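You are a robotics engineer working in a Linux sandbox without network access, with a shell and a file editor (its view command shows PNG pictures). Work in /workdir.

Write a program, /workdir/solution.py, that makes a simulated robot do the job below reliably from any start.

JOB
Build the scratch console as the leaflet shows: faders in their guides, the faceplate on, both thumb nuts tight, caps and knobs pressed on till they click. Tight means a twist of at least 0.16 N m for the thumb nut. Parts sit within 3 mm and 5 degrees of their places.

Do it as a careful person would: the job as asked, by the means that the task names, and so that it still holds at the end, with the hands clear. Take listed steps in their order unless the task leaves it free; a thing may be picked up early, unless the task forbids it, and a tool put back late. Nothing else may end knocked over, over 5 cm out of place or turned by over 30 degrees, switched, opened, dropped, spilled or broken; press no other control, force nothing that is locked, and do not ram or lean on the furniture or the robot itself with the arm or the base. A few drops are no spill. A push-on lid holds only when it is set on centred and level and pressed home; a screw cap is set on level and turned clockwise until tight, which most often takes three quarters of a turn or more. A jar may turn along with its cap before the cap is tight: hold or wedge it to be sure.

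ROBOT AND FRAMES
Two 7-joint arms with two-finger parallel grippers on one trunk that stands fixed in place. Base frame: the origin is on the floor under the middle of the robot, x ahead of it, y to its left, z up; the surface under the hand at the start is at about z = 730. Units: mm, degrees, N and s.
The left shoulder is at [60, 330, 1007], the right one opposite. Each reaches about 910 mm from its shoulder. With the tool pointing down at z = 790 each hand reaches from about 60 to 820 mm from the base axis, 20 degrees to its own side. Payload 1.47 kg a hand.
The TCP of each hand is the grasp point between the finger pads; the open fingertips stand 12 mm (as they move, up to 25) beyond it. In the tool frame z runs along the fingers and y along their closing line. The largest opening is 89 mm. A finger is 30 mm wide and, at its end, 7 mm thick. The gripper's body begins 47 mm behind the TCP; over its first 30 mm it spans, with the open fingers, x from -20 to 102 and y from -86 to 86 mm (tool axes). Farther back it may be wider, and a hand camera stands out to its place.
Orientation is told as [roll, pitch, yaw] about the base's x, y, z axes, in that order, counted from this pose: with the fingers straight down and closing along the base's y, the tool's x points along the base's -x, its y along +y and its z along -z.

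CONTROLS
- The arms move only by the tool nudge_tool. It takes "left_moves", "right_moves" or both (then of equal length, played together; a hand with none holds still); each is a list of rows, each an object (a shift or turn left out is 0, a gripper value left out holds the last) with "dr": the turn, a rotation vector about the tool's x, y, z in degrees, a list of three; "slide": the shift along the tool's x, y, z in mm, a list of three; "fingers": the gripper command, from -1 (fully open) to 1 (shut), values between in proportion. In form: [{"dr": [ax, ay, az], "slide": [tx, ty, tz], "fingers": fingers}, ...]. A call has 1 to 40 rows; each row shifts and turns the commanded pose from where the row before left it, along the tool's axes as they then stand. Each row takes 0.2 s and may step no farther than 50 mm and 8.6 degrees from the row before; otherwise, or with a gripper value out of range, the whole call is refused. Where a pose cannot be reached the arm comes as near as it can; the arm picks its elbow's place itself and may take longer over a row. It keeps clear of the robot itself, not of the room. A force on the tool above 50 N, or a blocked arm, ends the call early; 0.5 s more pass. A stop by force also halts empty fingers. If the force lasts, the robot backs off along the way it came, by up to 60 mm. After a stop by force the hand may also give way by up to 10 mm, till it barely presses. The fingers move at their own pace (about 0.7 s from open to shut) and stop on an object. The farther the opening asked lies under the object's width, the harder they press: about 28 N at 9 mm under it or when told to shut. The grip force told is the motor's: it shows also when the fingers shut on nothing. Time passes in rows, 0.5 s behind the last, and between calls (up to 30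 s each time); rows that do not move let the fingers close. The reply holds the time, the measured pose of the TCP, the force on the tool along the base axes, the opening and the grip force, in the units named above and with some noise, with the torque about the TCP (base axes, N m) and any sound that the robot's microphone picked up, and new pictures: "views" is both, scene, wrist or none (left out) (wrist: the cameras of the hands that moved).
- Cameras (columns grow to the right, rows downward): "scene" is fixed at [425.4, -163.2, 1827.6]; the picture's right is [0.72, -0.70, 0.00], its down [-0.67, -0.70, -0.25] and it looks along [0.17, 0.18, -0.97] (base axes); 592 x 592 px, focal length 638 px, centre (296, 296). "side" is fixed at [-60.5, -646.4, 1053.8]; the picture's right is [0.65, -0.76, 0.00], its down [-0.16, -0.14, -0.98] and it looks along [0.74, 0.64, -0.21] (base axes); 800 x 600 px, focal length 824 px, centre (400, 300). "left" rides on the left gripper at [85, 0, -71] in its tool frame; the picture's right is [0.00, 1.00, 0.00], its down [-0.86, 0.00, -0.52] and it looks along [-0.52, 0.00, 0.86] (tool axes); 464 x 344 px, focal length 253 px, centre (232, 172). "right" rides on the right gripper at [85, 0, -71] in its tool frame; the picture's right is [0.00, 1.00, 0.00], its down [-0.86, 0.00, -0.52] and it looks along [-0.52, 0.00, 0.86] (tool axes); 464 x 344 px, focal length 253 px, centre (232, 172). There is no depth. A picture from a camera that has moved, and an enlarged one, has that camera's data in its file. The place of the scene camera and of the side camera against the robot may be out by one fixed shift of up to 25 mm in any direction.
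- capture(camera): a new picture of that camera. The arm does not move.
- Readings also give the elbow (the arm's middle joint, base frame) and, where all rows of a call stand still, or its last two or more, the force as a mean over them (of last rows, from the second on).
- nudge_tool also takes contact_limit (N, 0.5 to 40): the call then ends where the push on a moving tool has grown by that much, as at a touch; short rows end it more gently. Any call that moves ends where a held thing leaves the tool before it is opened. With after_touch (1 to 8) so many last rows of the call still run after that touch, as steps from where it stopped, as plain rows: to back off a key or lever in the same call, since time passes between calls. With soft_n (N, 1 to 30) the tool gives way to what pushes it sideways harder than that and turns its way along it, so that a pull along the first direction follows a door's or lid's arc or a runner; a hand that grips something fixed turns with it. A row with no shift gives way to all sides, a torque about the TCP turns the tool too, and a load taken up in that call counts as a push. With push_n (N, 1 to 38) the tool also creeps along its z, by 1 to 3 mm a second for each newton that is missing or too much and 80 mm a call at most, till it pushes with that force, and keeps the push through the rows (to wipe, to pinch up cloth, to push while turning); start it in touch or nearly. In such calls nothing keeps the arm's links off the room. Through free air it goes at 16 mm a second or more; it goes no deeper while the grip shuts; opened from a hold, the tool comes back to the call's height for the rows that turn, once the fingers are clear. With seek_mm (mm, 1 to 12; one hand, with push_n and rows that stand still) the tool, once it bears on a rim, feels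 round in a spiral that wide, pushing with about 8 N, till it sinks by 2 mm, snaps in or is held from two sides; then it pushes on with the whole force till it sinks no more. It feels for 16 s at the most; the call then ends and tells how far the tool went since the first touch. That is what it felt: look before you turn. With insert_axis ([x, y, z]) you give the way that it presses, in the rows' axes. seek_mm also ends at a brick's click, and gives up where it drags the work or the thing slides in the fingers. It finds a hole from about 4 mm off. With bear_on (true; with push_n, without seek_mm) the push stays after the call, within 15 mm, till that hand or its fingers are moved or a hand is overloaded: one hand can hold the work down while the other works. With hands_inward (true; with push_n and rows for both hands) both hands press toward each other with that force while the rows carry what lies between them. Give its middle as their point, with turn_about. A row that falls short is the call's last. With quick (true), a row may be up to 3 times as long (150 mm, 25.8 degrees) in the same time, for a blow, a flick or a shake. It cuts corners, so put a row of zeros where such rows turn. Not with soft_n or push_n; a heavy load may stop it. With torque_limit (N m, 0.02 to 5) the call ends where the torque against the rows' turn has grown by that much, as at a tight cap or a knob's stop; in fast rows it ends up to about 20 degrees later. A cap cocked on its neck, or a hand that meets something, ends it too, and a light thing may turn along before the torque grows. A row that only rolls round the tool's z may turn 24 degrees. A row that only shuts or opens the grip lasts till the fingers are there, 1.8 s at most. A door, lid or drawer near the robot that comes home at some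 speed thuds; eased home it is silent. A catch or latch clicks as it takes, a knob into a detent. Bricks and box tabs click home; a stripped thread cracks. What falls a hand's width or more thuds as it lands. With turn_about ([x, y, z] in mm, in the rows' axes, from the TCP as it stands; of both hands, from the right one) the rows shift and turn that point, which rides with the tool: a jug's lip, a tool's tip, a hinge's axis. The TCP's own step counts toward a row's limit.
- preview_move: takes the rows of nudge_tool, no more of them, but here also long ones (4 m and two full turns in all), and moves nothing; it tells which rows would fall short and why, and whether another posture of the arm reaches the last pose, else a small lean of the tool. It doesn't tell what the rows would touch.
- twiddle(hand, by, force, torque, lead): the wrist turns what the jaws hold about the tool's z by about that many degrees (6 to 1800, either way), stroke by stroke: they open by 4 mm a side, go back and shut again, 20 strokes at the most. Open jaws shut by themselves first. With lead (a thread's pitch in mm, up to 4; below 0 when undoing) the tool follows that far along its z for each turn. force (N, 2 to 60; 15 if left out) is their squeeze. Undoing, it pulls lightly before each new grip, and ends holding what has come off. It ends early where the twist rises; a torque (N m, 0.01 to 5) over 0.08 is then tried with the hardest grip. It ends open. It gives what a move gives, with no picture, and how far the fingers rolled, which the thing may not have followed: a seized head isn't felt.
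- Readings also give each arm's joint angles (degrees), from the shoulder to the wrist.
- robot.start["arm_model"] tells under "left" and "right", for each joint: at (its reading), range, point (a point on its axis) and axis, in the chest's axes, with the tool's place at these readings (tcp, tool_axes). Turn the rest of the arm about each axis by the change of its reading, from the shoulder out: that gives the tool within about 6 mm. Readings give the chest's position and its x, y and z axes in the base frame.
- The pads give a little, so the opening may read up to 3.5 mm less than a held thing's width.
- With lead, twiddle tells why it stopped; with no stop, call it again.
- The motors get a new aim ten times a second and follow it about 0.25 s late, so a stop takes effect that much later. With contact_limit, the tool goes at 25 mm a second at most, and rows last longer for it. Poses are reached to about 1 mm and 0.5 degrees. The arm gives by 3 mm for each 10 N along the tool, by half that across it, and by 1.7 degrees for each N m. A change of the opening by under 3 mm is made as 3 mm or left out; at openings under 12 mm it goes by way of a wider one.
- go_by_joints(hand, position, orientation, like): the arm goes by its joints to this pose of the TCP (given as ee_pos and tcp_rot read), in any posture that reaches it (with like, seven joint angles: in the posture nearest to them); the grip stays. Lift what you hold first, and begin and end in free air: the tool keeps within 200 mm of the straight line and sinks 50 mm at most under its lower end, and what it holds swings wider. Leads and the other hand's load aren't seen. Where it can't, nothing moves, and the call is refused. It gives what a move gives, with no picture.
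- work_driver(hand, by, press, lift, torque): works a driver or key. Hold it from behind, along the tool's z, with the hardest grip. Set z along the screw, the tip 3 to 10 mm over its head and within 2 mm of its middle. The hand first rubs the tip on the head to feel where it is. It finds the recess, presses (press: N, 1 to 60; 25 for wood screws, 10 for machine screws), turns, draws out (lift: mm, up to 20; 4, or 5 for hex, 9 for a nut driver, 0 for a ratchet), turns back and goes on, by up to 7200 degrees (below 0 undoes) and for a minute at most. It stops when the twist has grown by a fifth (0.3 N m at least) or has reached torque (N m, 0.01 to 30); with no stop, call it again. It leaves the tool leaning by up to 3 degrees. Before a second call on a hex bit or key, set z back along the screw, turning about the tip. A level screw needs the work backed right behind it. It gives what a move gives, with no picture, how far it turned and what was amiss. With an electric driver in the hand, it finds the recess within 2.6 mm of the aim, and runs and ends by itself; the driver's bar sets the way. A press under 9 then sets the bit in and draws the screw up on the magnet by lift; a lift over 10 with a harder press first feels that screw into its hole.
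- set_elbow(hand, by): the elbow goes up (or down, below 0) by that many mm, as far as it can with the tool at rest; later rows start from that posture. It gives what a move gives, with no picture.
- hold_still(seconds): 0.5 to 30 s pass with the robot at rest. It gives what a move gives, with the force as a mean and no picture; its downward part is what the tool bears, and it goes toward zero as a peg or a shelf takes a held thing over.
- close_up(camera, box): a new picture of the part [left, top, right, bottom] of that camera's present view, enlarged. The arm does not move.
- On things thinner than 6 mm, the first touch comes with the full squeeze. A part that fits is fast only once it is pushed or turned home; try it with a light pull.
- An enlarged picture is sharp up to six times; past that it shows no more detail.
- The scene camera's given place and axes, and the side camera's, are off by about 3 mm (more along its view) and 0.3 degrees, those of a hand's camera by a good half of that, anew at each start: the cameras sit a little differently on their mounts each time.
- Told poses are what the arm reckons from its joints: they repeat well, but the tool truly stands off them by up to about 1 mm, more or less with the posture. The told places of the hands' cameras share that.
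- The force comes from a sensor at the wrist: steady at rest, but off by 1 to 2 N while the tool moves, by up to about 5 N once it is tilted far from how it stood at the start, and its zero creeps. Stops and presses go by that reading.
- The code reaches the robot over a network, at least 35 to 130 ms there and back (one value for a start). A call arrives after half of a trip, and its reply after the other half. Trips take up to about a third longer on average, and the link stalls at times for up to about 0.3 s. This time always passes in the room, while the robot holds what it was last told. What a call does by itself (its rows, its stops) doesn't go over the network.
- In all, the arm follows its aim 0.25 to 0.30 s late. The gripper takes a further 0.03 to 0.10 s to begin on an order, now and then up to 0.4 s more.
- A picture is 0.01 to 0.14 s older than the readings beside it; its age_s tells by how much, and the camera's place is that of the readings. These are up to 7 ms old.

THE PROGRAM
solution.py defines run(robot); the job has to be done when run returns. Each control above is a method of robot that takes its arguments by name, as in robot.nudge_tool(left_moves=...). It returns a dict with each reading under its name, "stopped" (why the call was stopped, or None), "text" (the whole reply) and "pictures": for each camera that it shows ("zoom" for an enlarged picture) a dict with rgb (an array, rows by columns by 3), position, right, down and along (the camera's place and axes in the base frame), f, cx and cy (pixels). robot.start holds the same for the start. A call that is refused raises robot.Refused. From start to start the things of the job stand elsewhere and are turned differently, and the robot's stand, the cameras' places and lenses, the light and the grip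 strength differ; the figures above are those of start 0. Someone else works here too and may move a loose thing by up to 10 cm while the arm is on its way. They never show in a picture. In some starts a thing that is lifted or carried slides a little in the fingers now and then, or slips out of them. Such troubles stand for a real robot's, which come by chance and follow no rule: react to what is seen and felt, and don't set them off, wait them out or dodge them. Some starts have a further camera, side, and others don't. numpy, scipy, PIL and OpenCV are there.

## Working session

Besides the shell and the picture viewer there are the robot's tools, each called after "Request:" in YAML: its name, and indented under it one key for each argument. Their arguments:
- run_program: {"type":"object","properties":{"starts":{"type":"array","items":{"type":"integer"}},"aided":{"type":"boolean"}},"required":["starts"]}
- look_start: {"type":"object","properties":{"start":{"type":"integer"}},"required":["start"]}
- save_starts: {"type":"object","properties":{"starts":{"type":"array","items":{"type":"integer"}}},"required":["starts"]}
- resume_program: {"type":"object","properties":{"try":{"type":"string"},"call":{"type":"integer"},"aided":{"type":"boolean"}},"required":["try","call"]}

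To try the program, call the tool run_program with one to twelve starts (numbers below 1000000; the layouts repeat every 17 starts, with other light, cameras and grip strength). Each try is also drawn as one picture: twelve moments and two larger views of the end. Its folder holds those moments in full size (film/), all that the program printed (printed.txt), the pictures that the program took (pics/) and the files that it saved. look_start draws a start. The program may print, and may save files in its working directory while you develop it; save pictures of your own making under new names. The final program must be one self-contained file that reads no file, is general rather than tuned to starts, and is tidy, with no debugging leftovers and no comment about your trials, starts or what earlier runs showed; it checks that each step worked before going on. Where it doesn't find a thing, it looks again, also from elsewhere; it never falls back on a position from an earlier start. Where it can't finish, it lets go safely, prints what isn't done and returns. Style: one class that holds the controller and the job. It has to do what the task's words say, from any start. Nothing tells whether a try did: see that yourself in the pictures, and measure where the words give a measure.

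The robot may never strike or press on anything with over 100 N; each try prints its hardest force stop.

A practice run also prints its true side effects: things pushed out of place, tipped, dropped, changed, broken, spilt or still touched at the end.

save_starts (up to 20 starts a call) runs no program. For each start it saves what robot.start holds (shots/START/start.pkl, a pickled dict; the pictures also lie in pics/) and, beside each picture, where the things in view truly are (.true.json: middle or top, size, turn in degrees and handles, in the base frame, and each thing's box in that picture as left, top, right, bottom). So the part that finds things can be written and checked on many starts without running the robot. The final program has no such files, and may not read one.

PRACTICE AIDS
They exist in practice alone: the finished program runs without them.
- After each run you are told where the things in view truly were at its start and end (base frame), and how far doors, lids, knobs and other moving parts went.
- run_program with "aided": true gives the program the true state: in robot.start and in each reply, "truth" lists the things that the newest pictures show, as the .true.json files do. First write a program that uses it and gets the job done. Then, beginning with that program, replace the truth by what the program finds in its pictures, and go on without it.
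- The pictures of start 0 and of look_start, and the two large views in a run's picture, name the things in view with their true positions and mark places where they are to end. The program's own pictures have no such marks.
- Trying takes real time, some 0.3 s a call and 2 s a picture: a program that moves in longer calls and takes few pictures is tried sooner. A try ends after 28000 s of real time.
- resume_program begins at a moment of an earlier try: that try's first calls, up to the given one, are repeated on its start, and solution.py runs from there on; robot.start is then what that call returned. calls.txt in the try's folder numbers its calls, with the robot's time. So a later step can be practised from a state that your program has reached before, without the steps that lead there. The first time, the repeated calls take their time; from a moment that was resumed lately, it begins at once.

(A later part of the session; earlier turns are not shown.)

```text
right to [ 485.1 -306.9  875.3] [   0.    31.2 -176.9] at [ 484.9 -306.7  874.9] [-0.3, 31.4, -176.8] [11.1, -11.2, -12.4, 160.9, -18.3, -1.3, 13.4] F [0.5, -0.3, -0.2] open 88.7 t 49.6
right to [714.6 -64.5 875.3] [   0.    31.2 -157.9] at [716.  -65.3 874.3] [0.0, 30.9, -158.3] [17.6, 34.6, 4.7, 97.5, -7.2, 17.2, 5.4] F [0.5, -0.4, 0.1] open 88.7 t 53.0

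start 14: the program ran to its end; ended at 57 s after 60 calls; force stops 0; side effects: none; picture: runs/006_start14/film.png
truly, at the start (base frame, mm): channel fader middle [634.0, -181.0, 751.0], turned 175.0 degrees; channel fader middle [756.0, -258.0, 751.0], turned -111.0 degrees; crossfader middle [691.0, -388.0, 751.0], turned 5.0 degrees; faceplate middle [705.0, 289.0, 740.0], turned 127.0 degrees; channel fader cap middle [567.0, -234.0, 736.0], turned -91.0 degrees; channel fader cap middle [868.0, -198.0, 736.0], turned 78.0 degrees; crossfader cap middle [676.0, -276.0, 736.0], turned 54.0 degrees; thumb nut middle [766.0, -145.0, 739.0], turned 106.0 degrees; thumb nut middle [614.0, -291.0, 739.0], turned 94.0 degrees; filter knob middle [744.0, -316.0, 740.0], turned -139.0 degrees; master knob middle [854.0, -103.0, 740.0], turned 28.0 degrees; filter knob middle [447.0, -234.0, 740.0], turned -158.0 degrees; console chassis middle [680.0, 0.0, 773.0], turned -90.0 degrees
truly, at the end (base frame, mm): channel fader middle [634.0, -181.0, 751.0], turned 175.0 degrees; channel fader middle [756.0, -258.0, 751.0], turned -111.0 degrees; crossfader middle [691.0, -388.0, 751.0], turned 5.0 degrees; faceplate middle [705.0, 289.0, 740.0], turned 127.0 degrees; channel fader cap middle [567.0, -234.0, 736.0], turned -91.0 degrees; channel fader cap middle [868.0, -198.0, 736.0], turned 78.0 degrees; crossfader cap middle [676.0, -276.0, 736.0], turned 54.0 degrees; thumb nut middle [766.0, -145.0, 739.0], turned 106.0 degrees; thumb nut middle [614.0, -291.0, 739.0], turned 94.0 degrees; filter knob middle [744.0, -316.0, 740.0], turned -139.0 degrees; master knob middle [854.0, -103.0, 740.0], turned 28.0 degrees; filter knob middle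 [447.0, -234.0, 740.0], turned -158.0 degrees; console chassis middle [680.0, 0.0, 773.0], turned -90.0 degrees
[   0.    31.2 -154.8] at [ 687.7  -34.9 1005.6] [0.1, 31.4, -154.8] [2.2, 24.3, 27.1, 93.8, -18.7, 33.7, 11.7] F [0.3, 0.3, 0.8] open 88.7 t 12.7
right to [ 704.1 -367.9 1005.3] [  0.   31.2 176.6] at [ 704.6 -368.7 1004.4] [0.0, 31.1, 176.7] [-18.6, 13.6, 16.2, 106.7, -7.2, 29.1, 4.7] F [0.4, -0.9, 0.0] open 88.7 t 16.1
right to [ 444.3 -375.7 1005.3] [  0.   31.2 173.2] at [ 444.4 -376.3 1005.8] [-0.4, 31.3, 173.3] [-17.6, -39.9, 10.7, 156.6, 14.5, 32.1, -11.0] F [0.4, 0.1, 0.8] open 88.7 t 18.8
right to [ 599.2 -190.   875.3] [   0.    31.2 -165.4] at [ 599.4 -191.6  876. ] [0.1, 31.2, -165.8] [-12.3, 12.0, 23.4, 133.4, -28.0, 5.0, 22.3] F [0.2, -0.3, 0.6] open 88.7 t 22.6
right to [ 720.2 -261.7  875.3] [   0.    31.2 -174.1] at [ 720.4 -262.   875.7] [0.2, 31.2, -173.9] [-12.4, 28.7, 18.1, 108.5, -26.6, 14.0, 19.3] F [-0.1, -0.2, 0.3] open 88.7 t 26.1
right to [ 655.2 -384.7  875.3] [  0.   31.2 174.7] at [ 655.6 -383.7  875.7] [-0.3, 31.2, 175.0] [-24.3, 17.9, 17.2, 124.9, -21.7, 7.3, 16.4] F [0.2, 0.3, 0.2] open 88.7 t 28.6
right to [ 531.6 -240.7  875.3] [   0.    31.2 -169.3] at [ 532.  -241.2  875. ] [-0.1, 31.4, -169.7] [-24.1, -1.6, 36.5, 150.6, 8.6, -0.6, -6.4] F [0.0, 0.2, 0.8] open 88.7 t 31.4
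right to [ 832.5 -203.8  875.3] [   0.    31.2 -170.7] at [ 832.8 -203.6  873. ] [0.2, 30.9, -170.7] [-4.8, 52.1, 21.2, 70.1, -28.2, 30.9, 15.4] F [0.1, -0.1, 0.0] open 88.7 t 34.8
right to [ 640.1 -279.1  875.3] [   0.    31.2 -175. ] at [ 640.2 -280.   875.5] [-0.1, 31.4, -175.2] [-20.6, 16.3, 22.6, 127.8, -29.8, 6.7, 23.3] F [0.1, 0.2, 0.3] open 88.7 t 37.7
right to [ 731.2 -154.1  875.3] [   0.    31.2 -165.3] at [ 730.7 -154.5  874.3] [-0.3, 30.7, -165.5] [-6.6, 34.8, 22.9, 99.9, -31.3, 18.9, 21.6] F [-0.1, -0.2, 0.4] open 88.7 t 41.0
right to [ 578.1 -293.5  875.3] [   0.    31.2 -176. ] at [ 577.7 -295.1  874.7] [0.2, 31.6, -175.8] [-26.7, 5.9, 27.2, 142.2, -21.2, 1.1, 16.5] F [0.1, -0.7, 0.3] open 88.7 t 44.6
right to [ 708.  -316.7  875.3] [   0.    31.2 -178.8] at [ 708.7 -316.7  875.4] [-0.1, 30.8, -178.8] [-21.0, 26.9, 21.7, 111.8, -30.1, 13.7, 22.2] F [0.2, -0.6, 0.0] open 88.7 t 47.3
right to [ 819.4 -112.9  875.3] [   0.    31.2 -164. ] at [ 820.  -114.1  875.9] [0.0, 31.3, -164.0] [1.0, 53.9, 23.3, 67.2, -29.9, 32.2, 15.4] F [0.5, 0.2, 0.9] open 88.7 t 51.1
right to [ 412.1 -242.7  875.3] [   0.    31.2 -166.1] at [ 411.5 -242.5  874.5] [0.2, 31.5, -166.1] [5.5, -25.1, 20.5, 170.9, 43.1, 2.6, -29.8] F [0.4, -0.1, 0.4] open 88.7 t 55.9

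start 15: the program ran to its end; ended at 53 s after 60 calls; force stops 0; side effects: none; picture: runs/006_start15/film.png
truly, at the start (base frame, mm): channel fader middle [459.0, -155.0, 751.0], turned 57.0 degrees; channel fader middle [612.0, -87.0, 751.0], turned 90.0 degrees; crossfader middle [362.0, -118.0, 751.0], turned 140.0 degrees; faceplate middle [588.0, 352.0, 740.0], turned -147.0 degrees; channel fader cap middle [694.0, -185.0, 736.0], turned -54.0 degrees; channel fader cap middle [412.0, -259.0, 736.0], turned 158.0 degrees; crossfader cap middle [434.0, -96.0, 736.0], turned -95.0 degrees; thumb nut middle [487.0, -304.0, 739.0], turned 1.0 degrees; thumb nut middle [529.0, -257.0, 739.0], turned 117.0 degrees; filter knob middle [356.0, -286.0, 740.0], turned 40.0 degrees; master knob middle [611.0, -399.0, 740.0], turned 112.0 degrees; filter knob middle [517.0, -81.0, 740.0], turned -159.0 degrees; console chassis middle [580.0, 50.0, 773.0], turned -90.0 degrees
truly, at the end (base frame, mm): channel fader middle [459.0, -155.0, 751.0], turned 57.0 degrees; channel fader middle [612.0, -87.0, 751.0], turned 90.0 degrees; crossfader middle [362.0, -118.0, 751.0], turned 140.0 degrees; faceplate middle [588.0, 352.0, 740.0], turned -147.0 degrees; channel fader cap middle [694.0, -185.0, 736.0], turned -54.0 degrees; channel fader cap middle [412.0, -259.0, 736.0], turned 158.0 degrees; crossfader cap middle [434.0, -96.0, 736.0], turned -95.0 degrees; thumb nut middle [487.0, -304.0, 739.0], turned 1.0 degrees; thumb nut middle [529.0, -257.0, 739.0], turned 117.0 degrees; filter knob middle [356.0, -286.0, 740.0], turned 40.0 degrees; master knob middle [611.0, -399.0, 740.0], turned 112.0 degrees; filter knob middle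 [517.0, -81.0, 740.0], turned -159.0 degrees; console chassis middle [580.0, 50.0, 773.0], turned -90.0 degrees; console leaflet middle [883.0, -75.0, 863.0], turned -82.0 degrees
.2 -154.8] at [ 687.3  -36.1 1005.9] [-0.1, 31.3, -154.8] [2.4, 24.2, 26.6, 93.8, -18.0, 33.9, 11.2] F [0.1, -0.1, 0.2] open 88.8 t 12.5
right to [ 704.1 -367.9 1005.3] [  0.   31.2 176.6] at [ 703.7 -367.7 1006.7] [0.2, 31.0, 176.7] [-17.8, 13.3, 15.5, 106.7, -7.0, 29.6, 4.8] F [-0.2, 0.4, -0.1] open 88.8 t 15.5
right to [ 444.3 -375.7 1005.3] [  0.   31.2 173.2] at [ 444.1 -375.4 1005.2] [-0.1, 31.4, 173.3] [-17.0, -40.0, 10.5, 156.9, 13.4, 31.8, -9.8] F [-0.4, -0.3, 0.3] open 88.8 t 18.2
right to [ 426.  -169.5  875.3] [   0.    31.2 -156.3] at [ 426.8 -169.6  874.8] [-0.1, 31.2, -156.5] [17.5, -16.2, 12.6, 165.0, 26.3, -0.2, -19.2] F [-0.1, -0.3, 0.0] open 88.8 t 21.2
right to [ 579.1 -101.5  875.3] [   0.    31.2 -156.2] at [ 579.8 -102.1  874.8] [0.3, 30.9, -156.4] [0.6, 13.6, 20.2, 131.1, -26.4, 5.8, 21.0] F [-0.7, -0.1, 0.4] open 88.8 t 23.8
right to [ 332.5 -138.7  875.3] [   0.    31.2 -144.9] at [ 332.5 -138.4  874.6] [0.2, 31.1, -144.7] [16.7, -36.2, 35.5, 173.6, 61.9, 12.8, -41.3] F [-0.2, -0.1, 0.5] open 88.8 t 27.7
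right to [ 658.9 -193.   875.3] [   0.    31.2 -167.1] at [ 659.5 -193.   875.2] [0.2, 31.1, -166.8] [-0.4, 20.1, 12.0, 121.2, -17.3, 8.4, 13.1] F [-0.5, 0.4, 0.1] open 88.8 t 32.1
right to [ 376.7 -266.1  875.3] [   0.    31.2 -168.6] at [ 376.2 -265.3  875. ] [-0.4, 31.5, -168.8] [8.5, -38.4, 12.4, 179.9, 26.7, 7.3, -16.5] F [-0.4, -0.2, 0.2] open 88.8 t 35.1
right to [ 403.5 -115.1  875.3] [   0.    31.2 -148. ] at [ 403.3 -114.5  875.9] [0.3, 31.2, -148.0] [23.9, -15.5, 14.6, 164.1, 25.2, -0.1, -18.1] F [0.2, -0.4, 0.4] open 88.8 t 37.5
right to [ 451.1 -306.2  875.3] [   0.    31.2 -176.5] at [ 451.2 -307.2  876.6] [-0.3, 30.9, -176.5] [-0.3, -18.6, 8.9, 166.7, 21.5, 1.0, -16.1] F [0.0, -0.5, 0.4] open 88.8 t 40.1
right to [ 493.4 -262.5  875.3] [   0.    31.2 -171.2] at [ 493.3 -261.1  874.6] [0.2, 31.1, -171.3] [-2.8, -8.8, 15.8, 158.2, 17.4, -0.9, -12.6] F [0.4, 0.4, 0.6] open 88.8 t 42.1
right to [ 320.4 -291.3  875.3] [   0.    31.2 -171.5] at [ 341.2 -288.2  875.6] [0.3, 31.2, -171.2] [46.8, -87.4, -63.7, 181.2, -85.4, 63.6, 44.8] F [-0.5, 0.2, 0.2] open 88.8 t 46.4
right to [ 575.3 -394.5  875.3] [  0.   31.2 172.9] at [ 575.2 -394.   873.8] [-0.4, 30.8, 172.6] [87.9, -71.8, -86.0, 134.3, -99.9, 61.1, 57.7] F [-0.2, 0.1, 0.3] open 88.8 t 49.2
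right to [485.4 -98.2 875.3] [   0.    31.2 -151.4] at [485.2 -98.  873.6] [0.3, 31.2, -151.1] [117.3, -69.6, -84.0, 141.4, -99.7, 59.4, 59.3] F [0.0, -0.4, 0.9] open 88.8 t 52.2
```

```bash
cd /workdir; ls runs
```

```text
002_start0
003_start0
004_start14
005_start9
006_start1
006_start10
006_start11
006_start14
006_start15
006_start2
006_start3
006_start5
006_start6
006_start7
```

```bash
cd /workdir && cat dev/base.py && ls runs && ls runs/006_start1 | head -80
```

```text
import numpy as np, cv2, pickle, json, time
from scipy.spatial.transform import Rotation as Rot
from PIL import Image
R0 = np.diag([-1.0, 1.0, -1.0])
def ori(roll=0, pitch=0, yaw=0):
    return Rot.from_euler('xyz', [roll, pitch, yaw], degrees=True).as_matrix() @ R0
def rpy(R):
    return Rot.from_matrix(R @ R0).as_euler('xyz', degrees=True)
class Bot:
    def __init__(s, robot):
        s.r = robot; s.last = dict(robot.start); s.n = 0
    def upd(s, rep):
        for k, v in rep.items(): s.last[k] = v
        return rep
    def pose(s, h):
        return np.array(s.last[h + '_ee_pos'], float), ori(*s.last[h + '_tcp_rot'])
    def rows(s, p0, Ra, p1, Rb, step=45, ang=8, fingers=None):
        rv = Rot.from_matrix(Ra.T @ Rb).as_rotvec()
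        n = int(max(1, np.ceil(np.linalg.norm(p1 - p0) / step), np.ceil(np.degrees(np.linalg.norm(rv)) / ang)))
        out = []
        for i in range(n):
            Ri = Ra @ Rot.from_rotvec(rv * i / n).as_matrix()
            row = dict(slide=(Ri.T @ (p1 - p0) / n).tolist(), dr=np.degrees(rv / n).tolist())
            if fingers is not None: row['fingers'] = fingers
            out.append(row)
        return out
    def nudge(s, h, rows, **kw):
        return s.upd(s.r.nudge_tool(**{h + '_moves': rows}, **kw))
    def move(s, h, p, R=None, step=45, ang=8, fingers=None, **kw):
        p0, Ra = s.pose(h)
        if R is None: R = Ra
        rows = s.rows(p0, Ra, np.array(p, float), R, step, ang, fingers)
        while rows:
            rep = s.nudge(h, rows[:40], **kw); rows = rows[40:]
            if rep['stopped']: print('stopped', rep['stopped']); break
        p1, R1 = s.pose(h)
        print(h, 'to', np.round(p, 1), np.round(rpy(R), 1), 'at', p1, s.last[h + '_tcp_rot'], s.last[h + '_joint angles'], 'F', s.last[h + '_ft_force'], 'open', s.last[h+'_opening'], 't', s.last['clock'])
        return rep
    def save(s, name, pic, rep=None):
        d = dict(pic); d['readings'] = {k: v for k, v in s.last.items() if k not in ('pictures', 'arm_model')}
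        Image.fromarray(np.asarray(pic['rgb']).astype(np.uint8)).save(name + '.png')
        pickle.dump(d, open(name + '.pkl', 'wb'))
    def snap(s, cam, name, box=None):
        if box is None:
            rep = s.upd(s.r.capture(camera=cam)); pic = rep['pictures'][cam]
        else:
            rep = s.upd(s.r.close_up(camera=cam, box=list(box))); pic = rep['pictures']['zoom']
        s.save(name, pic)
        return pic
def proj(pic, P):
    d = np.asarray(P, float) - pic['position']
    z = d @ pic['along']
    return np.stack([pic['cx'] + pic['f'] * (d @ pic['right']) / z, pic['cy'] + pic['f'] * (d @ pic['down']) / z], -1)
def ray(pic, uv):
    uv = np.asarray(uv, float)
    return pic['along'] + ((uv[..., :1] - pic['cx']) * pic['right'] + (uv[..., 1:] - pic['cy']) * pic['down']) / pic['f']
def onz(pic, uv, z):
    r = ray(pic, uv)
    return pic['position'] + r * ((z - pic['position'][2]) / r[..., 2:])
def zoom_at(b, cam, P, mm, name):
    p, R = b.pose(cam)
    pos = p + R @ np.array([85., 0, -71]); 
    c = dict(position=pos, right=R @ np.array([0,1.,0]), down=R @ np.array([-0.857,0,-0.515]), along=R @ np.array([-0.515,0,0.857]), f=253.2, cx=232, cy=172)
    uv = proj(c, P); d = (np.array(P) - pos) @ c['along']
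    hw = min(232, max(mm * 253.2 / d / 2, 464 / 12)); hh = hw * 344 / 464
    u = np.clip(uv[0], hw, 464 - hw); v = np.clip(uv[1], hh, 344 - hh)
    return b.snap(cam, name, [u - hw, v - hh, u + hw, v + hh])
def truth(b, name):
    return [t for t in b.r.start['truth'] if t['name'] == name]
002_start0
003_start0
004_start14
005_start9
006_start1
006_start10
006_start11
006_start14
006_start15
006_start2
006_start3
006_start5
006_start6
006_start7
calls.txt
film
film.png
i0.pkl
i0.png
i1.pkl
i1.png
i10.pkl
i10.png
i11.pkl
i11.png
i2.pkl
i2.png
i4.pkl
i4.png
i5.pkl
i5.png
i6.pkl
i6.png
i7.pkl
i7.png
i8.pkl
i8.png
i9.pkl
i9.png
pics
printed.txt
s0.pkl
s0.png
s1.pkl
s1.png
s2.pkl
s2.png
s3.pkl
s3.png
s4.pkl
s4.png
solution.py
truth.json
truth2.json
z0.pkl
z0.png
z1.pkl
z1.png
z10.pkl
z10.png
z11.pkl
z11.png
z2.pkl
z2.png
z4.pkl
z4.png
z5.pkl
z5.png
z6.pkl
z6.png
z7.pkl
z7.png
z8.pkl
z8.png
z9.pkl
z9.png
```

```bash
cd /workdir && cat dev/geo3.py && cat dev/g6.py && cat dev/g5.py && cat dev/geo1.py && cat dev/e5.py && cat dev/mont.py
```

```text
import sys; sys.path.insert(0,'dev')
from geo1 import *
np.set_printoptions(suppress=True,linewidth=170,precision=2)
cal=np.load('tmp/cal9.npy'); D='runs/005_start9/'
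def L(n,c=cal): return corrected(load(D+n+'.pkl'),c)
def match(p,P,T,rng):
    im=p.setdefault('im',cv2.GaussianBlur(np.sqrt(p['rgb'].astype(np.float32)+10),(0,0),0.9))
    uv=proj(p,P); t=proj(p,P+T*0.1)-uv; t/=np.linalg.norm(t,axis=1,keepdims=True)+1e-12; n=np.stack([t[:,1],-t[:,0]],1)
    d=(P-p['position'])@p['along']; r=max(2,np.median(rng*p['f']/d)); s=np.arange(-np.ceil(r)-1,np.ceil(r)+1.01,0.5)
    prof=0
    for o in (-1.5,0,1.5):
        q=(uv[:,None]+s[None,:,None]*n[:,None]+o*t[:,None]-0.5).astype(np.float32); prof=prof+cv2.remap(im,q[...,0],q[...,1],cv2.INTER_LINEAR)/3
    g=np.linalg.norm(prof[:,2:]-prof[:,:-2],axis=2); s=s[1:-1]
    pk=(g[:,1:-1]>=g[:,2:])&(g[:,1:-1]>g[:,:-2]); sc=g[:,1:-1]*pk*np.exp(-0.5*(s[1:-1]/r)**2*2); k=sc.argmax(1)+1; i=np.arange(len(k))
    a,b,c=g[i,k-1],g[i,k],g[i,k+1]; off=s[k]+0.25*(a-c)/np.minimum(a-2*b+c,-1e-6)
    ok=(sc.max(1)>0.25)&(uv[:,0]>3)&(uv[:,0]<461)&(uv[:,1]>3)&(uv[:,1]<341)&(d>0)
    return uv+off[:,None]*n,n,ok,d/p['f']
def fit(ps,model,x,rngs=(3,2,1.2,0.7,0.5),prior=0.01):
    x0=x=np.array(x,float)
    for rng in rngs:
        M=[]
        for p in ps:
            P,T,vis=model(x,p['position']); m,n,ok,sc=match(p,P,T,rng); M.append((m,n,ok&vis,sc))
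        def res(x): return np.concatenate([(((proj(p,model(x,p['position'])[0])-m)*n).sum(1)*sc)[ok] for p,(m,n,ok,sc) in zip(ps,M)]+[(x-x0)*prior])
        s=least_squares(res,x,loss='cauchy',f_scale=rng/4); x=s.x
    print(x,'n',len(s.fun),'med %.3f'%np.median(abs(s.fun)),'in %.2f'%np.mean(abs(s.fun)<0.2)); return x
def draw(ps,model,x,out='tmp/m.png',cols=4,sc=1):
    ims=[]
    for p in ps:
        im=cv2.resize(p['rgb'],None,fx=sc,fy=sc,interpolation=cv2.INTER_CUBIC); P,T,vis=model(x,p['position'])
        for u,v in proj(p,P[vis])*sc:
            if 0<=u<im.shape[1] and 0<=v<im.shape[0]: im[int(v),int(u)]=(255,0,255)
        ims.append(im)
    while len(ims)%cols: ims.append(ims[0]*0)
    Image.fromarray(np.vstack([np.hstack(ims[i:i+cols]) for i in range(0,len(ims),cols)])).save(out)
def seg(a,b,n=20,vis=True):
    a,b=np.array(a,float),np.array(b,float); t=np.linspace(0.12,0.88,n)[:,None]
    return a+(b-a)*t,np.tile((b-a)/np.linalg.norm(b-a),(n,1)),np.full(n,bool(vis))
def cat(l): return [np.concatenate(k) for k in zip(*l)]
def rz(a): return Rot.from_euler('z',a,degrees=True).as_matrix()
def place(m,c,yaw): R=rz(yaw); return m[0]@R.T+[c[0],c[1],0],m[1]@R.T,m[2]
def local(cam,c,yaw): return rz(yaw).T@(cam-[c[0],c[1],0])
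def circ(c,r,n=40,vis=None):
    a=np.linspace(0,2*np.pi,n,endpoint=False); u=np.stack([np.cos(a),np.sin(a),0*a],1)
    return np.array(c)+r*u,np.stack([-u[:,1],u[:,0],0*a],1),np.ones(n,bool) if vis is None else vis(u)
def rectedges(a,b,z,vis=(1,1,1,1),n=20):
    return [seg((a,-b,z),(a,b,z),n,vis[0]),seg((a,b,z),(-a,b,z),n,vis[1]),seg((-a,b,z),(-a,-b,z),n,vis[2]),seg((-a,-b,z),(a,-b,z),n,vis[3])]
def facing(cam,a,b): return np.array([cam[0]>a,cam[1]>b,cam[0]<-a,cam[1]<-b])
from geo3 import *
import geo3
C=np.array([389,192.]); 
raw=[load(D+'f%d_%d.pkl'%(i,j)) for i in range(4) for j in range(5)]
def plate(x,cam):
    cx,cy,yaw,z,rp,rs,sa,sb,ca,cb,ma,mb,mx,mz=x[:14]; c=C+[cx,cy]; l=local(cam,c,yaw); f=facing(l,125,100); m=[]
    m+=rectedges(125,100,z,~f,40)
    for p,r in (((78,0),rp),((78,48),rp),((78,-48),rp),((105,-80),rs),((-105,80),rs)): m.append(circ((p[0],p[1],z),r,16,lambda u:u[:,:2]@(l[:2]-p)>0))
    for p,a,b in (((-8,55),sa,sb),((-8,-55),sa,sb),((-84,0),cb,ca)):
        e=cat(rectedges(a,b,z,facing(l-[p[0],p[1],0],0,0),10)); e[0]=e[0]+[p[0],p[1],0]; m.append(e)
    e=cat(rectedges(ma,mb,mz,~facing(l-[mx,0,0],ma,mb),14)+rectedges(ma,mb,z,facing(l-[mx,0,0],ma,mb),14)); e[0]=e[0]+[mx,0,0]; m.append(e)
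    return place(cat(m),c,yaw)
x=np.array([0,0,174,732,4,4,27,3,30,3,35,15,0,750.]); c=np.zeros(6)
for rng in (5,4,3,2,1.5,1,0.7,0.5):
    M=[]
    for p in raw:
        q=corrected(p,c); P,T,vis=plate(x,q['position']); m,n,ok,sc=match(q,P,T,rng); M.append((m,n,ok&vis,sc))
    def res(y): return np.concatenate([(((proj(corrected(p,y[14:]),plate(y,p['position'])[0])-m)*n).sum(1)*sc)[ok] for p,(m,n,ok,sc) in zip(raw,M)]+[y[14:17]*0.3,y[17:]*2])
    s=least_squares(res,np.r_[x,c],loss='cauchy',f_scale=rng/4,max_nfev=8); x,c=s.x[:14],s.x[14:]
    print(x,c,np.median(abs(s.fun)))
im=np.median([rect(corrected(p,c),x[3],C+x[:2],x[2],(130,105),0.3) for p in [load(D+'f%d.pkl'%i) for i in range(4)]],0).astype(np.uint8)
Image.fromarray(im).save('tmp/m.png')
draw([corrected(raw[i],c) for i in (0,5,6,13)],plate,x,'tmp/m2.png')
def rbox(h,r,cam,n=25):
    out=[]
    for k in range(3):
        i,j=(k+1)%3,(k+2)%3
        for si in (-1,1):
            for sj in (-1,1):
                c=np.zeros(3); c[i]=si*(h[i]-r); c[j]=sj*(h[j]-r); d=cam-c; d[k]=0; u=np.zeros(3); u[i],u[j]=-d[j],d[i]; u/=np.linalg.norm(u)
                if u[i]*si+u[j]*sj<0: u=-u
                e=np.zeros(3); e[k]=h[k]; out.append(seg(c+r*u-e,c+r*u+e,n,u[i]*si>=0 and u[j]*sj>=0))
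    return cat(out)
def cap(x,cam):
    cx,cy,yaw,a,b,hz,r,z=x; l=local(cam,(cx,cy),yaw); m=rbox((a,b,hz),r,l-[0,0,z]); m[0]=m[0]+[0,0,z]
    return place(m,(cx,cy),yaw)
ps=[L('p2_%d'%k) for k in range(4)]; x=fit(ps,cap,[456.8,-479.5,55,11,9.5,6,1.5,736],rngs=(2,1.5,1,0.7,0.5),prior=0.1); draw(ps,cap,x,'tmp/a1.png')
Image.fromarray(np.vstack([np.array(Image.open(f)) for f in ('tmp/m2.png','tmp/a1.png')])).save('tmp/m2.png')
from geo3 import *
C=np.array([580,-50.])
def guide(x,cam):
    cx,cy,a,b,zt,zb,ai,bi=x; c=C+[cx,cy]; l=local(cam,c,0); f=facing(l,a,b)
    fi=facing(l,ai,bi)
    return place(cat(rectedges(a,b,zt,~f)+rectedges(a,b,zb,f)+rectedges(ai,bi,zb,~fi)+rectedges(ai,bi,zt-1.5,fi)),c,0)
for i,x in ((0,[-83,0,17,49,784,774,14.4,46.4]),(1,[-7,-55,42,15,784,774,39.4,12.4]),(2,[-7,55,42,15,784,774,39.4,12.4])):
    ps=[L('v%d_%d'%(k,i)) for k in range(8)]; x=fit(ps,guide,x,rngs=(1.5,1,0.7,0.5))
def rim(x,cam):
    cx,cy,a,b,zt,zb,yaw=x; c=C+[cx,cy]; l=local(cam,c,yaw); f=facing(l,a,b)
    return place(cat(rectedges(a,b,zt,~f,40)+rectedges(a-3,b-3,zb,~f,40)),c,yaw)
ps=[L('v%d'%k) for k in range(8)]; x=fit(ps,rim,[0,0,125,100,798,774,0])
def pot(x,cam):
    cx,cy,a,zt,r,zs=x; c=C+[cx,cy]; l=local(cam,c,0); d=l[:2]/np.hypot(*l[:2]); s=np.array([-d[1],d[0],0])*r
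    return place(cat(rectedges(a,a,zt,n=10)+[seg(s+[0,0,zt+2],s+[0,0,zs-1],10),seg(-s+[0,0,zt+2],-s+[0,0,zs-1],10),circ((0,0,zs),r-1,20),circ((0,0,zs-1),r,20,lambda u:u[:,:2]@d<0)]),c,0)
ps=[L('v%d_3'%k) for k in range(8)]
for y in (-47,0,47): x=fit(ps,pot,[78,y,7,795,3,816],rngs=(2,1,0.7,0.5))
draw(ps,pot,x,'tmp/m.png')
def stud(x,cam):
    cx,cy,r,zs=x; c=C+[cx,cy]; l=local(cam,c,0); d=l[:2]/np.hypot(*l[:2]); s=np.array([-d[1],d[0],0])*r
    return place(cat([seg(s+[0,0,799],s+[0,0,zs-1],10),seg(-s+[0,0,799],-s+[0,0,zs-1],10),circ((0,0,zs-0.7),r,30,lambda u:u[:,:2]@d<0)]),c,0)
ps=[L('v%d_4'%k) for k in range(8)]; x=fit(ps,stud,[105,-80,3,807],rngs=(2,1,0.7,0.5)); draw(ps,stud,x,'tmp/m2.png')
ps=[L('v%d_5'%k) for k in range(8)]; x=fit(ps,stud,[-105,80,3,807],rngs=(2,1,0.7,0.5))
Image.fromarray(np.vstack([np.array(Image.open('tmp/m.png')),np.array(Image.open('tmp/m2.png'))])).save('tmp/m.png')
print('parts')
def fader(x,cam):
    cx,cy,yaw,a,b,zt,sa,sb,la,lb,lz,lo,ab,bb,zb=x; l=local(cam,(cx,cy),yaw); f=facing(l,a,b)
    lev=cat(rectedges(lb,la,lz,~facing(l,lb,la),n=6)+[seg((i*lb,j*la,zt+2),(i*lb,j*la,lz),10,(l[0]*i>lb)!=(l[1]*j>la)) for i in (-1,1) for j in (-1,1)]); lev[0]=lev[0]+[0,lo,0]
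    return place(cat(rectedges(a,b,zt)+rectedges(sa,sb,zt)+rectedges(ab,bb,zb,f)+[lev]),(cx,cy),yaw)
ps=[L('p0_%d'%k) for k in range(4)]; x=fit(ps,fader,[425,-326,134,12,39,751,1.7,26,3,1.2,773,0,12,39,730],rngs=(2,1.5,1,0.7,0.5)); draw(ps,fader,x,'tmp/a1.png')
ps=[L('p1_%d'%k) for k in range(4)]; x=fit(ps,fader,[631,-349,44,14,46,751,1.7,26,3,1.2,773,0,14,46,730],rngs=(2,1.5,1,0.7,0.5)); draw(ps,fader,x,'tmp/a2.png')
def knob(x,cam):
    cx,cy,rd,zd,rt,zt,rb,zb=x; l=local(cam,(cx,cy),0); d=l[:2]/np.hypot(*l[:2]); s=np.array([-d[1],d[0],0])
    return place(cat([circ((0,0,zd),rd),circ((0,0,zt),rt,40,lambda u:u[:,:2]@d<-0.2),circ((0,0,zb),rb,40,lambda u:u[:,:2]@d>0.2),seg(s*rt+[0,0,zt],s*rb+[0,0,zb]),seg(-s*rt+[0,0,zt],-s*rb+[0,0,zb])]),(cx,cy),0)
ps=[L('p4_%d'%k) for k in range(4)]; x=fit(ps,knob,[617,-476,6.5,750,10,747,10.5,730],rngs=(2,1.5,1,0.7,0.5)); draw(ps,knob,x,'tmp/a3.png')
def nut(x,cam):
    cx,cy,rt,zt,rb,zb=x; l=local(cam,(cx,cy),0); d=l[:2]/np.hypot(*l[:2]); s=np.array([-d[1],d[0],0])
    return place(cat([circ((0,0,zt),rt,80,lambda u:u[:,:2]@d<-0.1),circ((0,0,zb),rb,80,lambda u:u[:,:2]@d>0.1),seg(s*rt+[0,0,zt],s*rb+[0,0,zb]),seg(-s*rt+[0,0,zt],-s*rb+[0,0,zb])]),(cx,cy),0)
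ps=[L('p3_%d'%k) for k in range(4)]; x=fit(ps,nut,[398,-121,11.7,747,11.7,735],rngs=(2,1.5,1,0.7,0.5)); draw(ps,nut,x,'tmp/a4.png')
Image.fromarray(np.vstack([np.array(Image.open('tmp/a%d.png'%i)) for i in (1,2,3,4)])).save('tmp/m2.png')
import sys; sys.path.insert(0,'dev')
from base import *
from scipy.optimize import least_squares
from scipy.spatial import cKDTree
def load(f): return pickle.load(open(f,'rb'))
def toolR(p,h='right'): return ori(*p['readings'][h+'_tcp_rot'])
def corrected(p, c):
    q=dict(p); A=np.stack([p['right'],p['down'],p['along']],1)
    q['position']=p['position']+A@c[:3]; A2=A@Rot.from_rotvec(np.radians(c[3:6])).as_matrix()
    q['right'],q['down'],q['along']=A2.T
    return q
def rect(p,z,c,yaw,half,res):
    n=[int(2*half[0]/res),int(2*half[1]/res)]
    a=half[0]-(np.arange(n[0])+.5)*res; b=half[1]-(np.arange(n[1])+.5)*res
    A,B=np.meshgrid(a,b,indexing='ij'); cs,sn=np.cos(np.radians(yaw)),np.sin(np.radians(yaw))
    P=np.stack([c[0]+cs*A-sn*B,c[1]+sn*A+cs*B,np.full_like(A,z)],-1)
    uv=(proj(p,P)-0.5).astype(np.float32)
    return cv2.remap(np.asarray(p['rgb']),uv[...,0],uv[...,1],cv2.INTER_CUBIC)
def dots(p):
    im=p['rgb'].astype(float); r=im[...,0]; bg=cv2.medianBlur(p['rgb'],21).astype(float)
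    m=(r-bg[...,0]>35)&(bg[...,1]>1.3*bg[...,0])
    n,l,st,ce=cv2.connectedComponentsWithStats(m.astype(np.uint8))
    out=[]
    for i in range(1,n):
        w,h,a=st[i,2:5]
        if 15<a<200 and 0.55<w/h<1.8 and a>0.65*w*h: out.append(ce[i]+0.5)
    return np.array(out).reshape(-1,2)
if __name__=='__main__':
    D='runs/004_start14/'
    ps=[load(D+'v%d_%d.pkl'%(k,i)) for k in range(4) for i in range(6)]
    ds=[dots(p) for p in ps]; print([len(d) for d in ds])
    best=[]
    for z in np.arange(760,780,1.):
        P=np.concatenate([onz(p,d,z) for p,d in zip(ps,ds) if len(d)]); v=np.concatenate([[i//6]*len(d) for i,d in enumerate(ds)])
        pr=cKDTree(P).query_pairs(1.5,output_type='ndarray'); best.append(((v[pr[:,0]]!=v[pr[:,1]]).sum(),z))
    print(best); z=max(best)[1]
    x=np.r_[np.zeros(6),z]
    def pts(x): return np.concatenate([onz(corrected(p,x),d,x[6]) for p,d in zip(ps,ds) if len(d)])
    for rad in (3,2,1.2,0.8):
        pr=cKDTree(pts(x)).query_pairs(rad,output_type='ndarray'); pr=pr[v[pr[:,0]]!=v[pr[:,1]]]
        def res(x):
            P=pts(x); return np.r_[(P[pr[:,0]]-P[pr[:,1]])[:,:2].ravel(), x[:3]*0.3, x[3:6]*1]
        s=least_squares(res,x,loss='soft_l1',f_scale=0.3); x=s.x; print(len(pr),x.round(2),np.median(abs(s.fun)))
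    np.save('tmp/cal14.npy',x)
    p=ps[0]; R=toolR(p); print(R.T@(p['position']-p['readings']['right_ee_pos']), R.T@p['along'],R.T@p['right'])
    for k in range(4):
        p=ps[k*6]; R=toolR(p); print(R.T@(p['position']-p['readings']['right_ee_pos']), R.T@p['along'],R.T@p['right'])
def toolR(h, lean=0):
    return Rot.from_euler('z', h, degrees=True).as_matrix() @ np.diag([1., -1, -1]) @ Rot.from_euler('y', lean, degrees=True).as_matrix()
def azim(h, p): return np.degrees(np.arctan2(p[1] + (330 if h == 'right' else -330), p[0] - 60))
def go(b, h, p, R):
    az = azim(h, p); hd = np.degrees(np.arctan2(R[1,0], R[0,0])); rel = (hd - az + 180) % 360 - 180
    like = [az, 30, 0, 90, 0, 60, -rel] if h == 'right' else [-az, 30, 0, 90, 0, 60, rel]
    b.upd(b.r.go_by_joints(hand=h, position=list(map(float, p)), orientation=rpy(R).tolist(), like=like))
    L = b.last; print('go', np.round(p), L[h + '_ee_pos'], L[h + '_joint angles'], L['clock'], L['stopped'])
def look(b, h, xy, height, joints=False):
    R = toolR(azim(h, xy), 31.16); p = np.r_[xy[:2], 730 + height] - R @ [85, 0, -71]
    if joints: go(b, h, p, R)
    else: b.move(h, p, R)
    b.nudge(h, [dict()])
def run(robot):
    b = Bot(robot)
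    json.dump(robot.start['truth'], open('truth.json', 'w'))
    look(b, 'left', (540, 350), 380, True); b.snap('left', 's4')
    go(b, 'left', (380, 480, 1000), toolR(25))
    look(b, 'right', (480, 0), 380, True); b.snap('right', 's0')
    look(b, 'right', (720, -20), 380); b.snap('right', 's1')
    look(b, 'right', (740, -370), 380); b.snap('right', 's2')
    look(b, 'right', (480, -380), 380); b.snap('right', 's3')
    json.dump(b.last['truth'], open('truth2.json', 'w'))
    done = []
    for k, t in enumerate(robot.start['truth']):
        if t['name'] in ('faceplate', 'console chassis', 'console leaflet'): continue
        look(b, 'right', t['centre'], 250); b.snap('right', 'i%d' % k)
        zoom_at(b, 'right', t['centre'], 150 if t['name'].endswith('fader') else 70, 'z%d' % k)
import sys
from PIL import Image, ImageDraw
def mont(out, files, cols=3, scale=1.0, rot=0):
    ims=[Image.open(f).convert('RGB') for f in files]
    ims=[im.rotate(rot,expand=True).resize((int(im.width*scale),int(im.height*scale)),Image.LANCZOS) if rot%180==0 else im for im in ims]
    w=max(i.width for i in ims); h=max(i.height for i in ims)
    rows=(len(ims)+cols-1)//cols
    W=Image.new('RGB',(w*cols,h*rows))
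    for i,im in enumerate(ims):
        W.paste(im,((i%cols)*w,(i//cols)*h))
        ImageDraw.Draw(W).text(((i%cols)*w+3,(i//cols)*h+3),files[i].split('/')[-1][:-4],fill=(255,0,255))
    W.save(out)
if __name__=='__main__':
    mont(sys.argv[1], sys.argv[5:], int(sys.argv[2]), float(sys.argv[3]), int(sys.argv[4]))
```

View /workdir/start0/pics/000_scene.png

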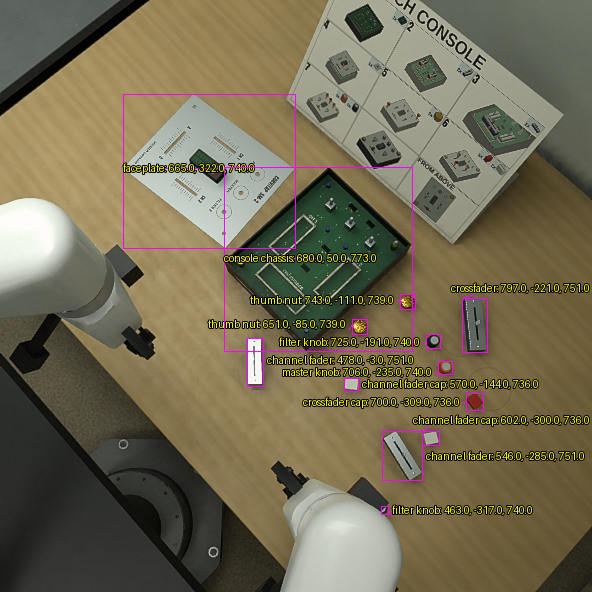

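View /workdir/start0/pics/000_side.png

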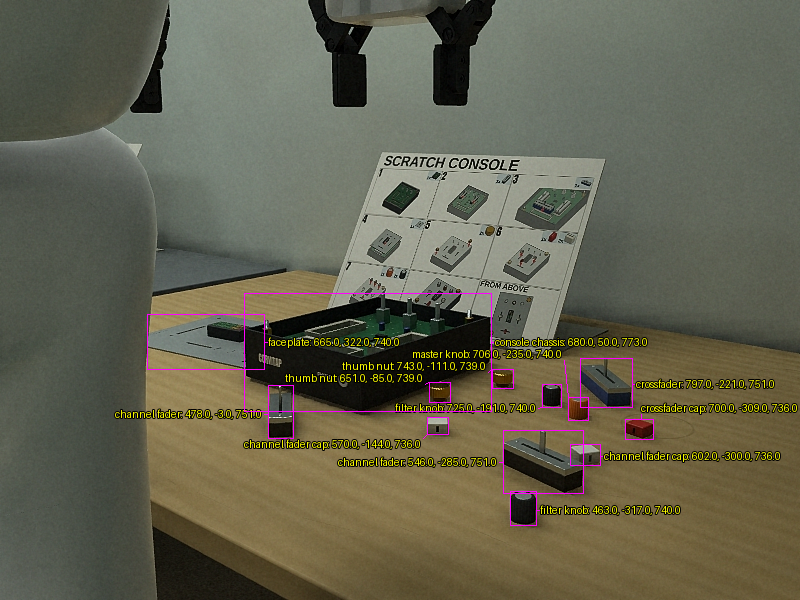

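```bash
cd /workdir && python3 dev/mont.py tmp/m.png 5 0.8 0 $(for s in 1 2 3 5; do for k in 0 1 2 3 4; do echo runs/006_start$s/s$k.png; done; done) && python3 dev/mont.py tmp/m2.png 6 0.6 0 $(for s in 1 2 ; do ls runs/006_start$s/z*.png; done)
```

```text
(no output)
```

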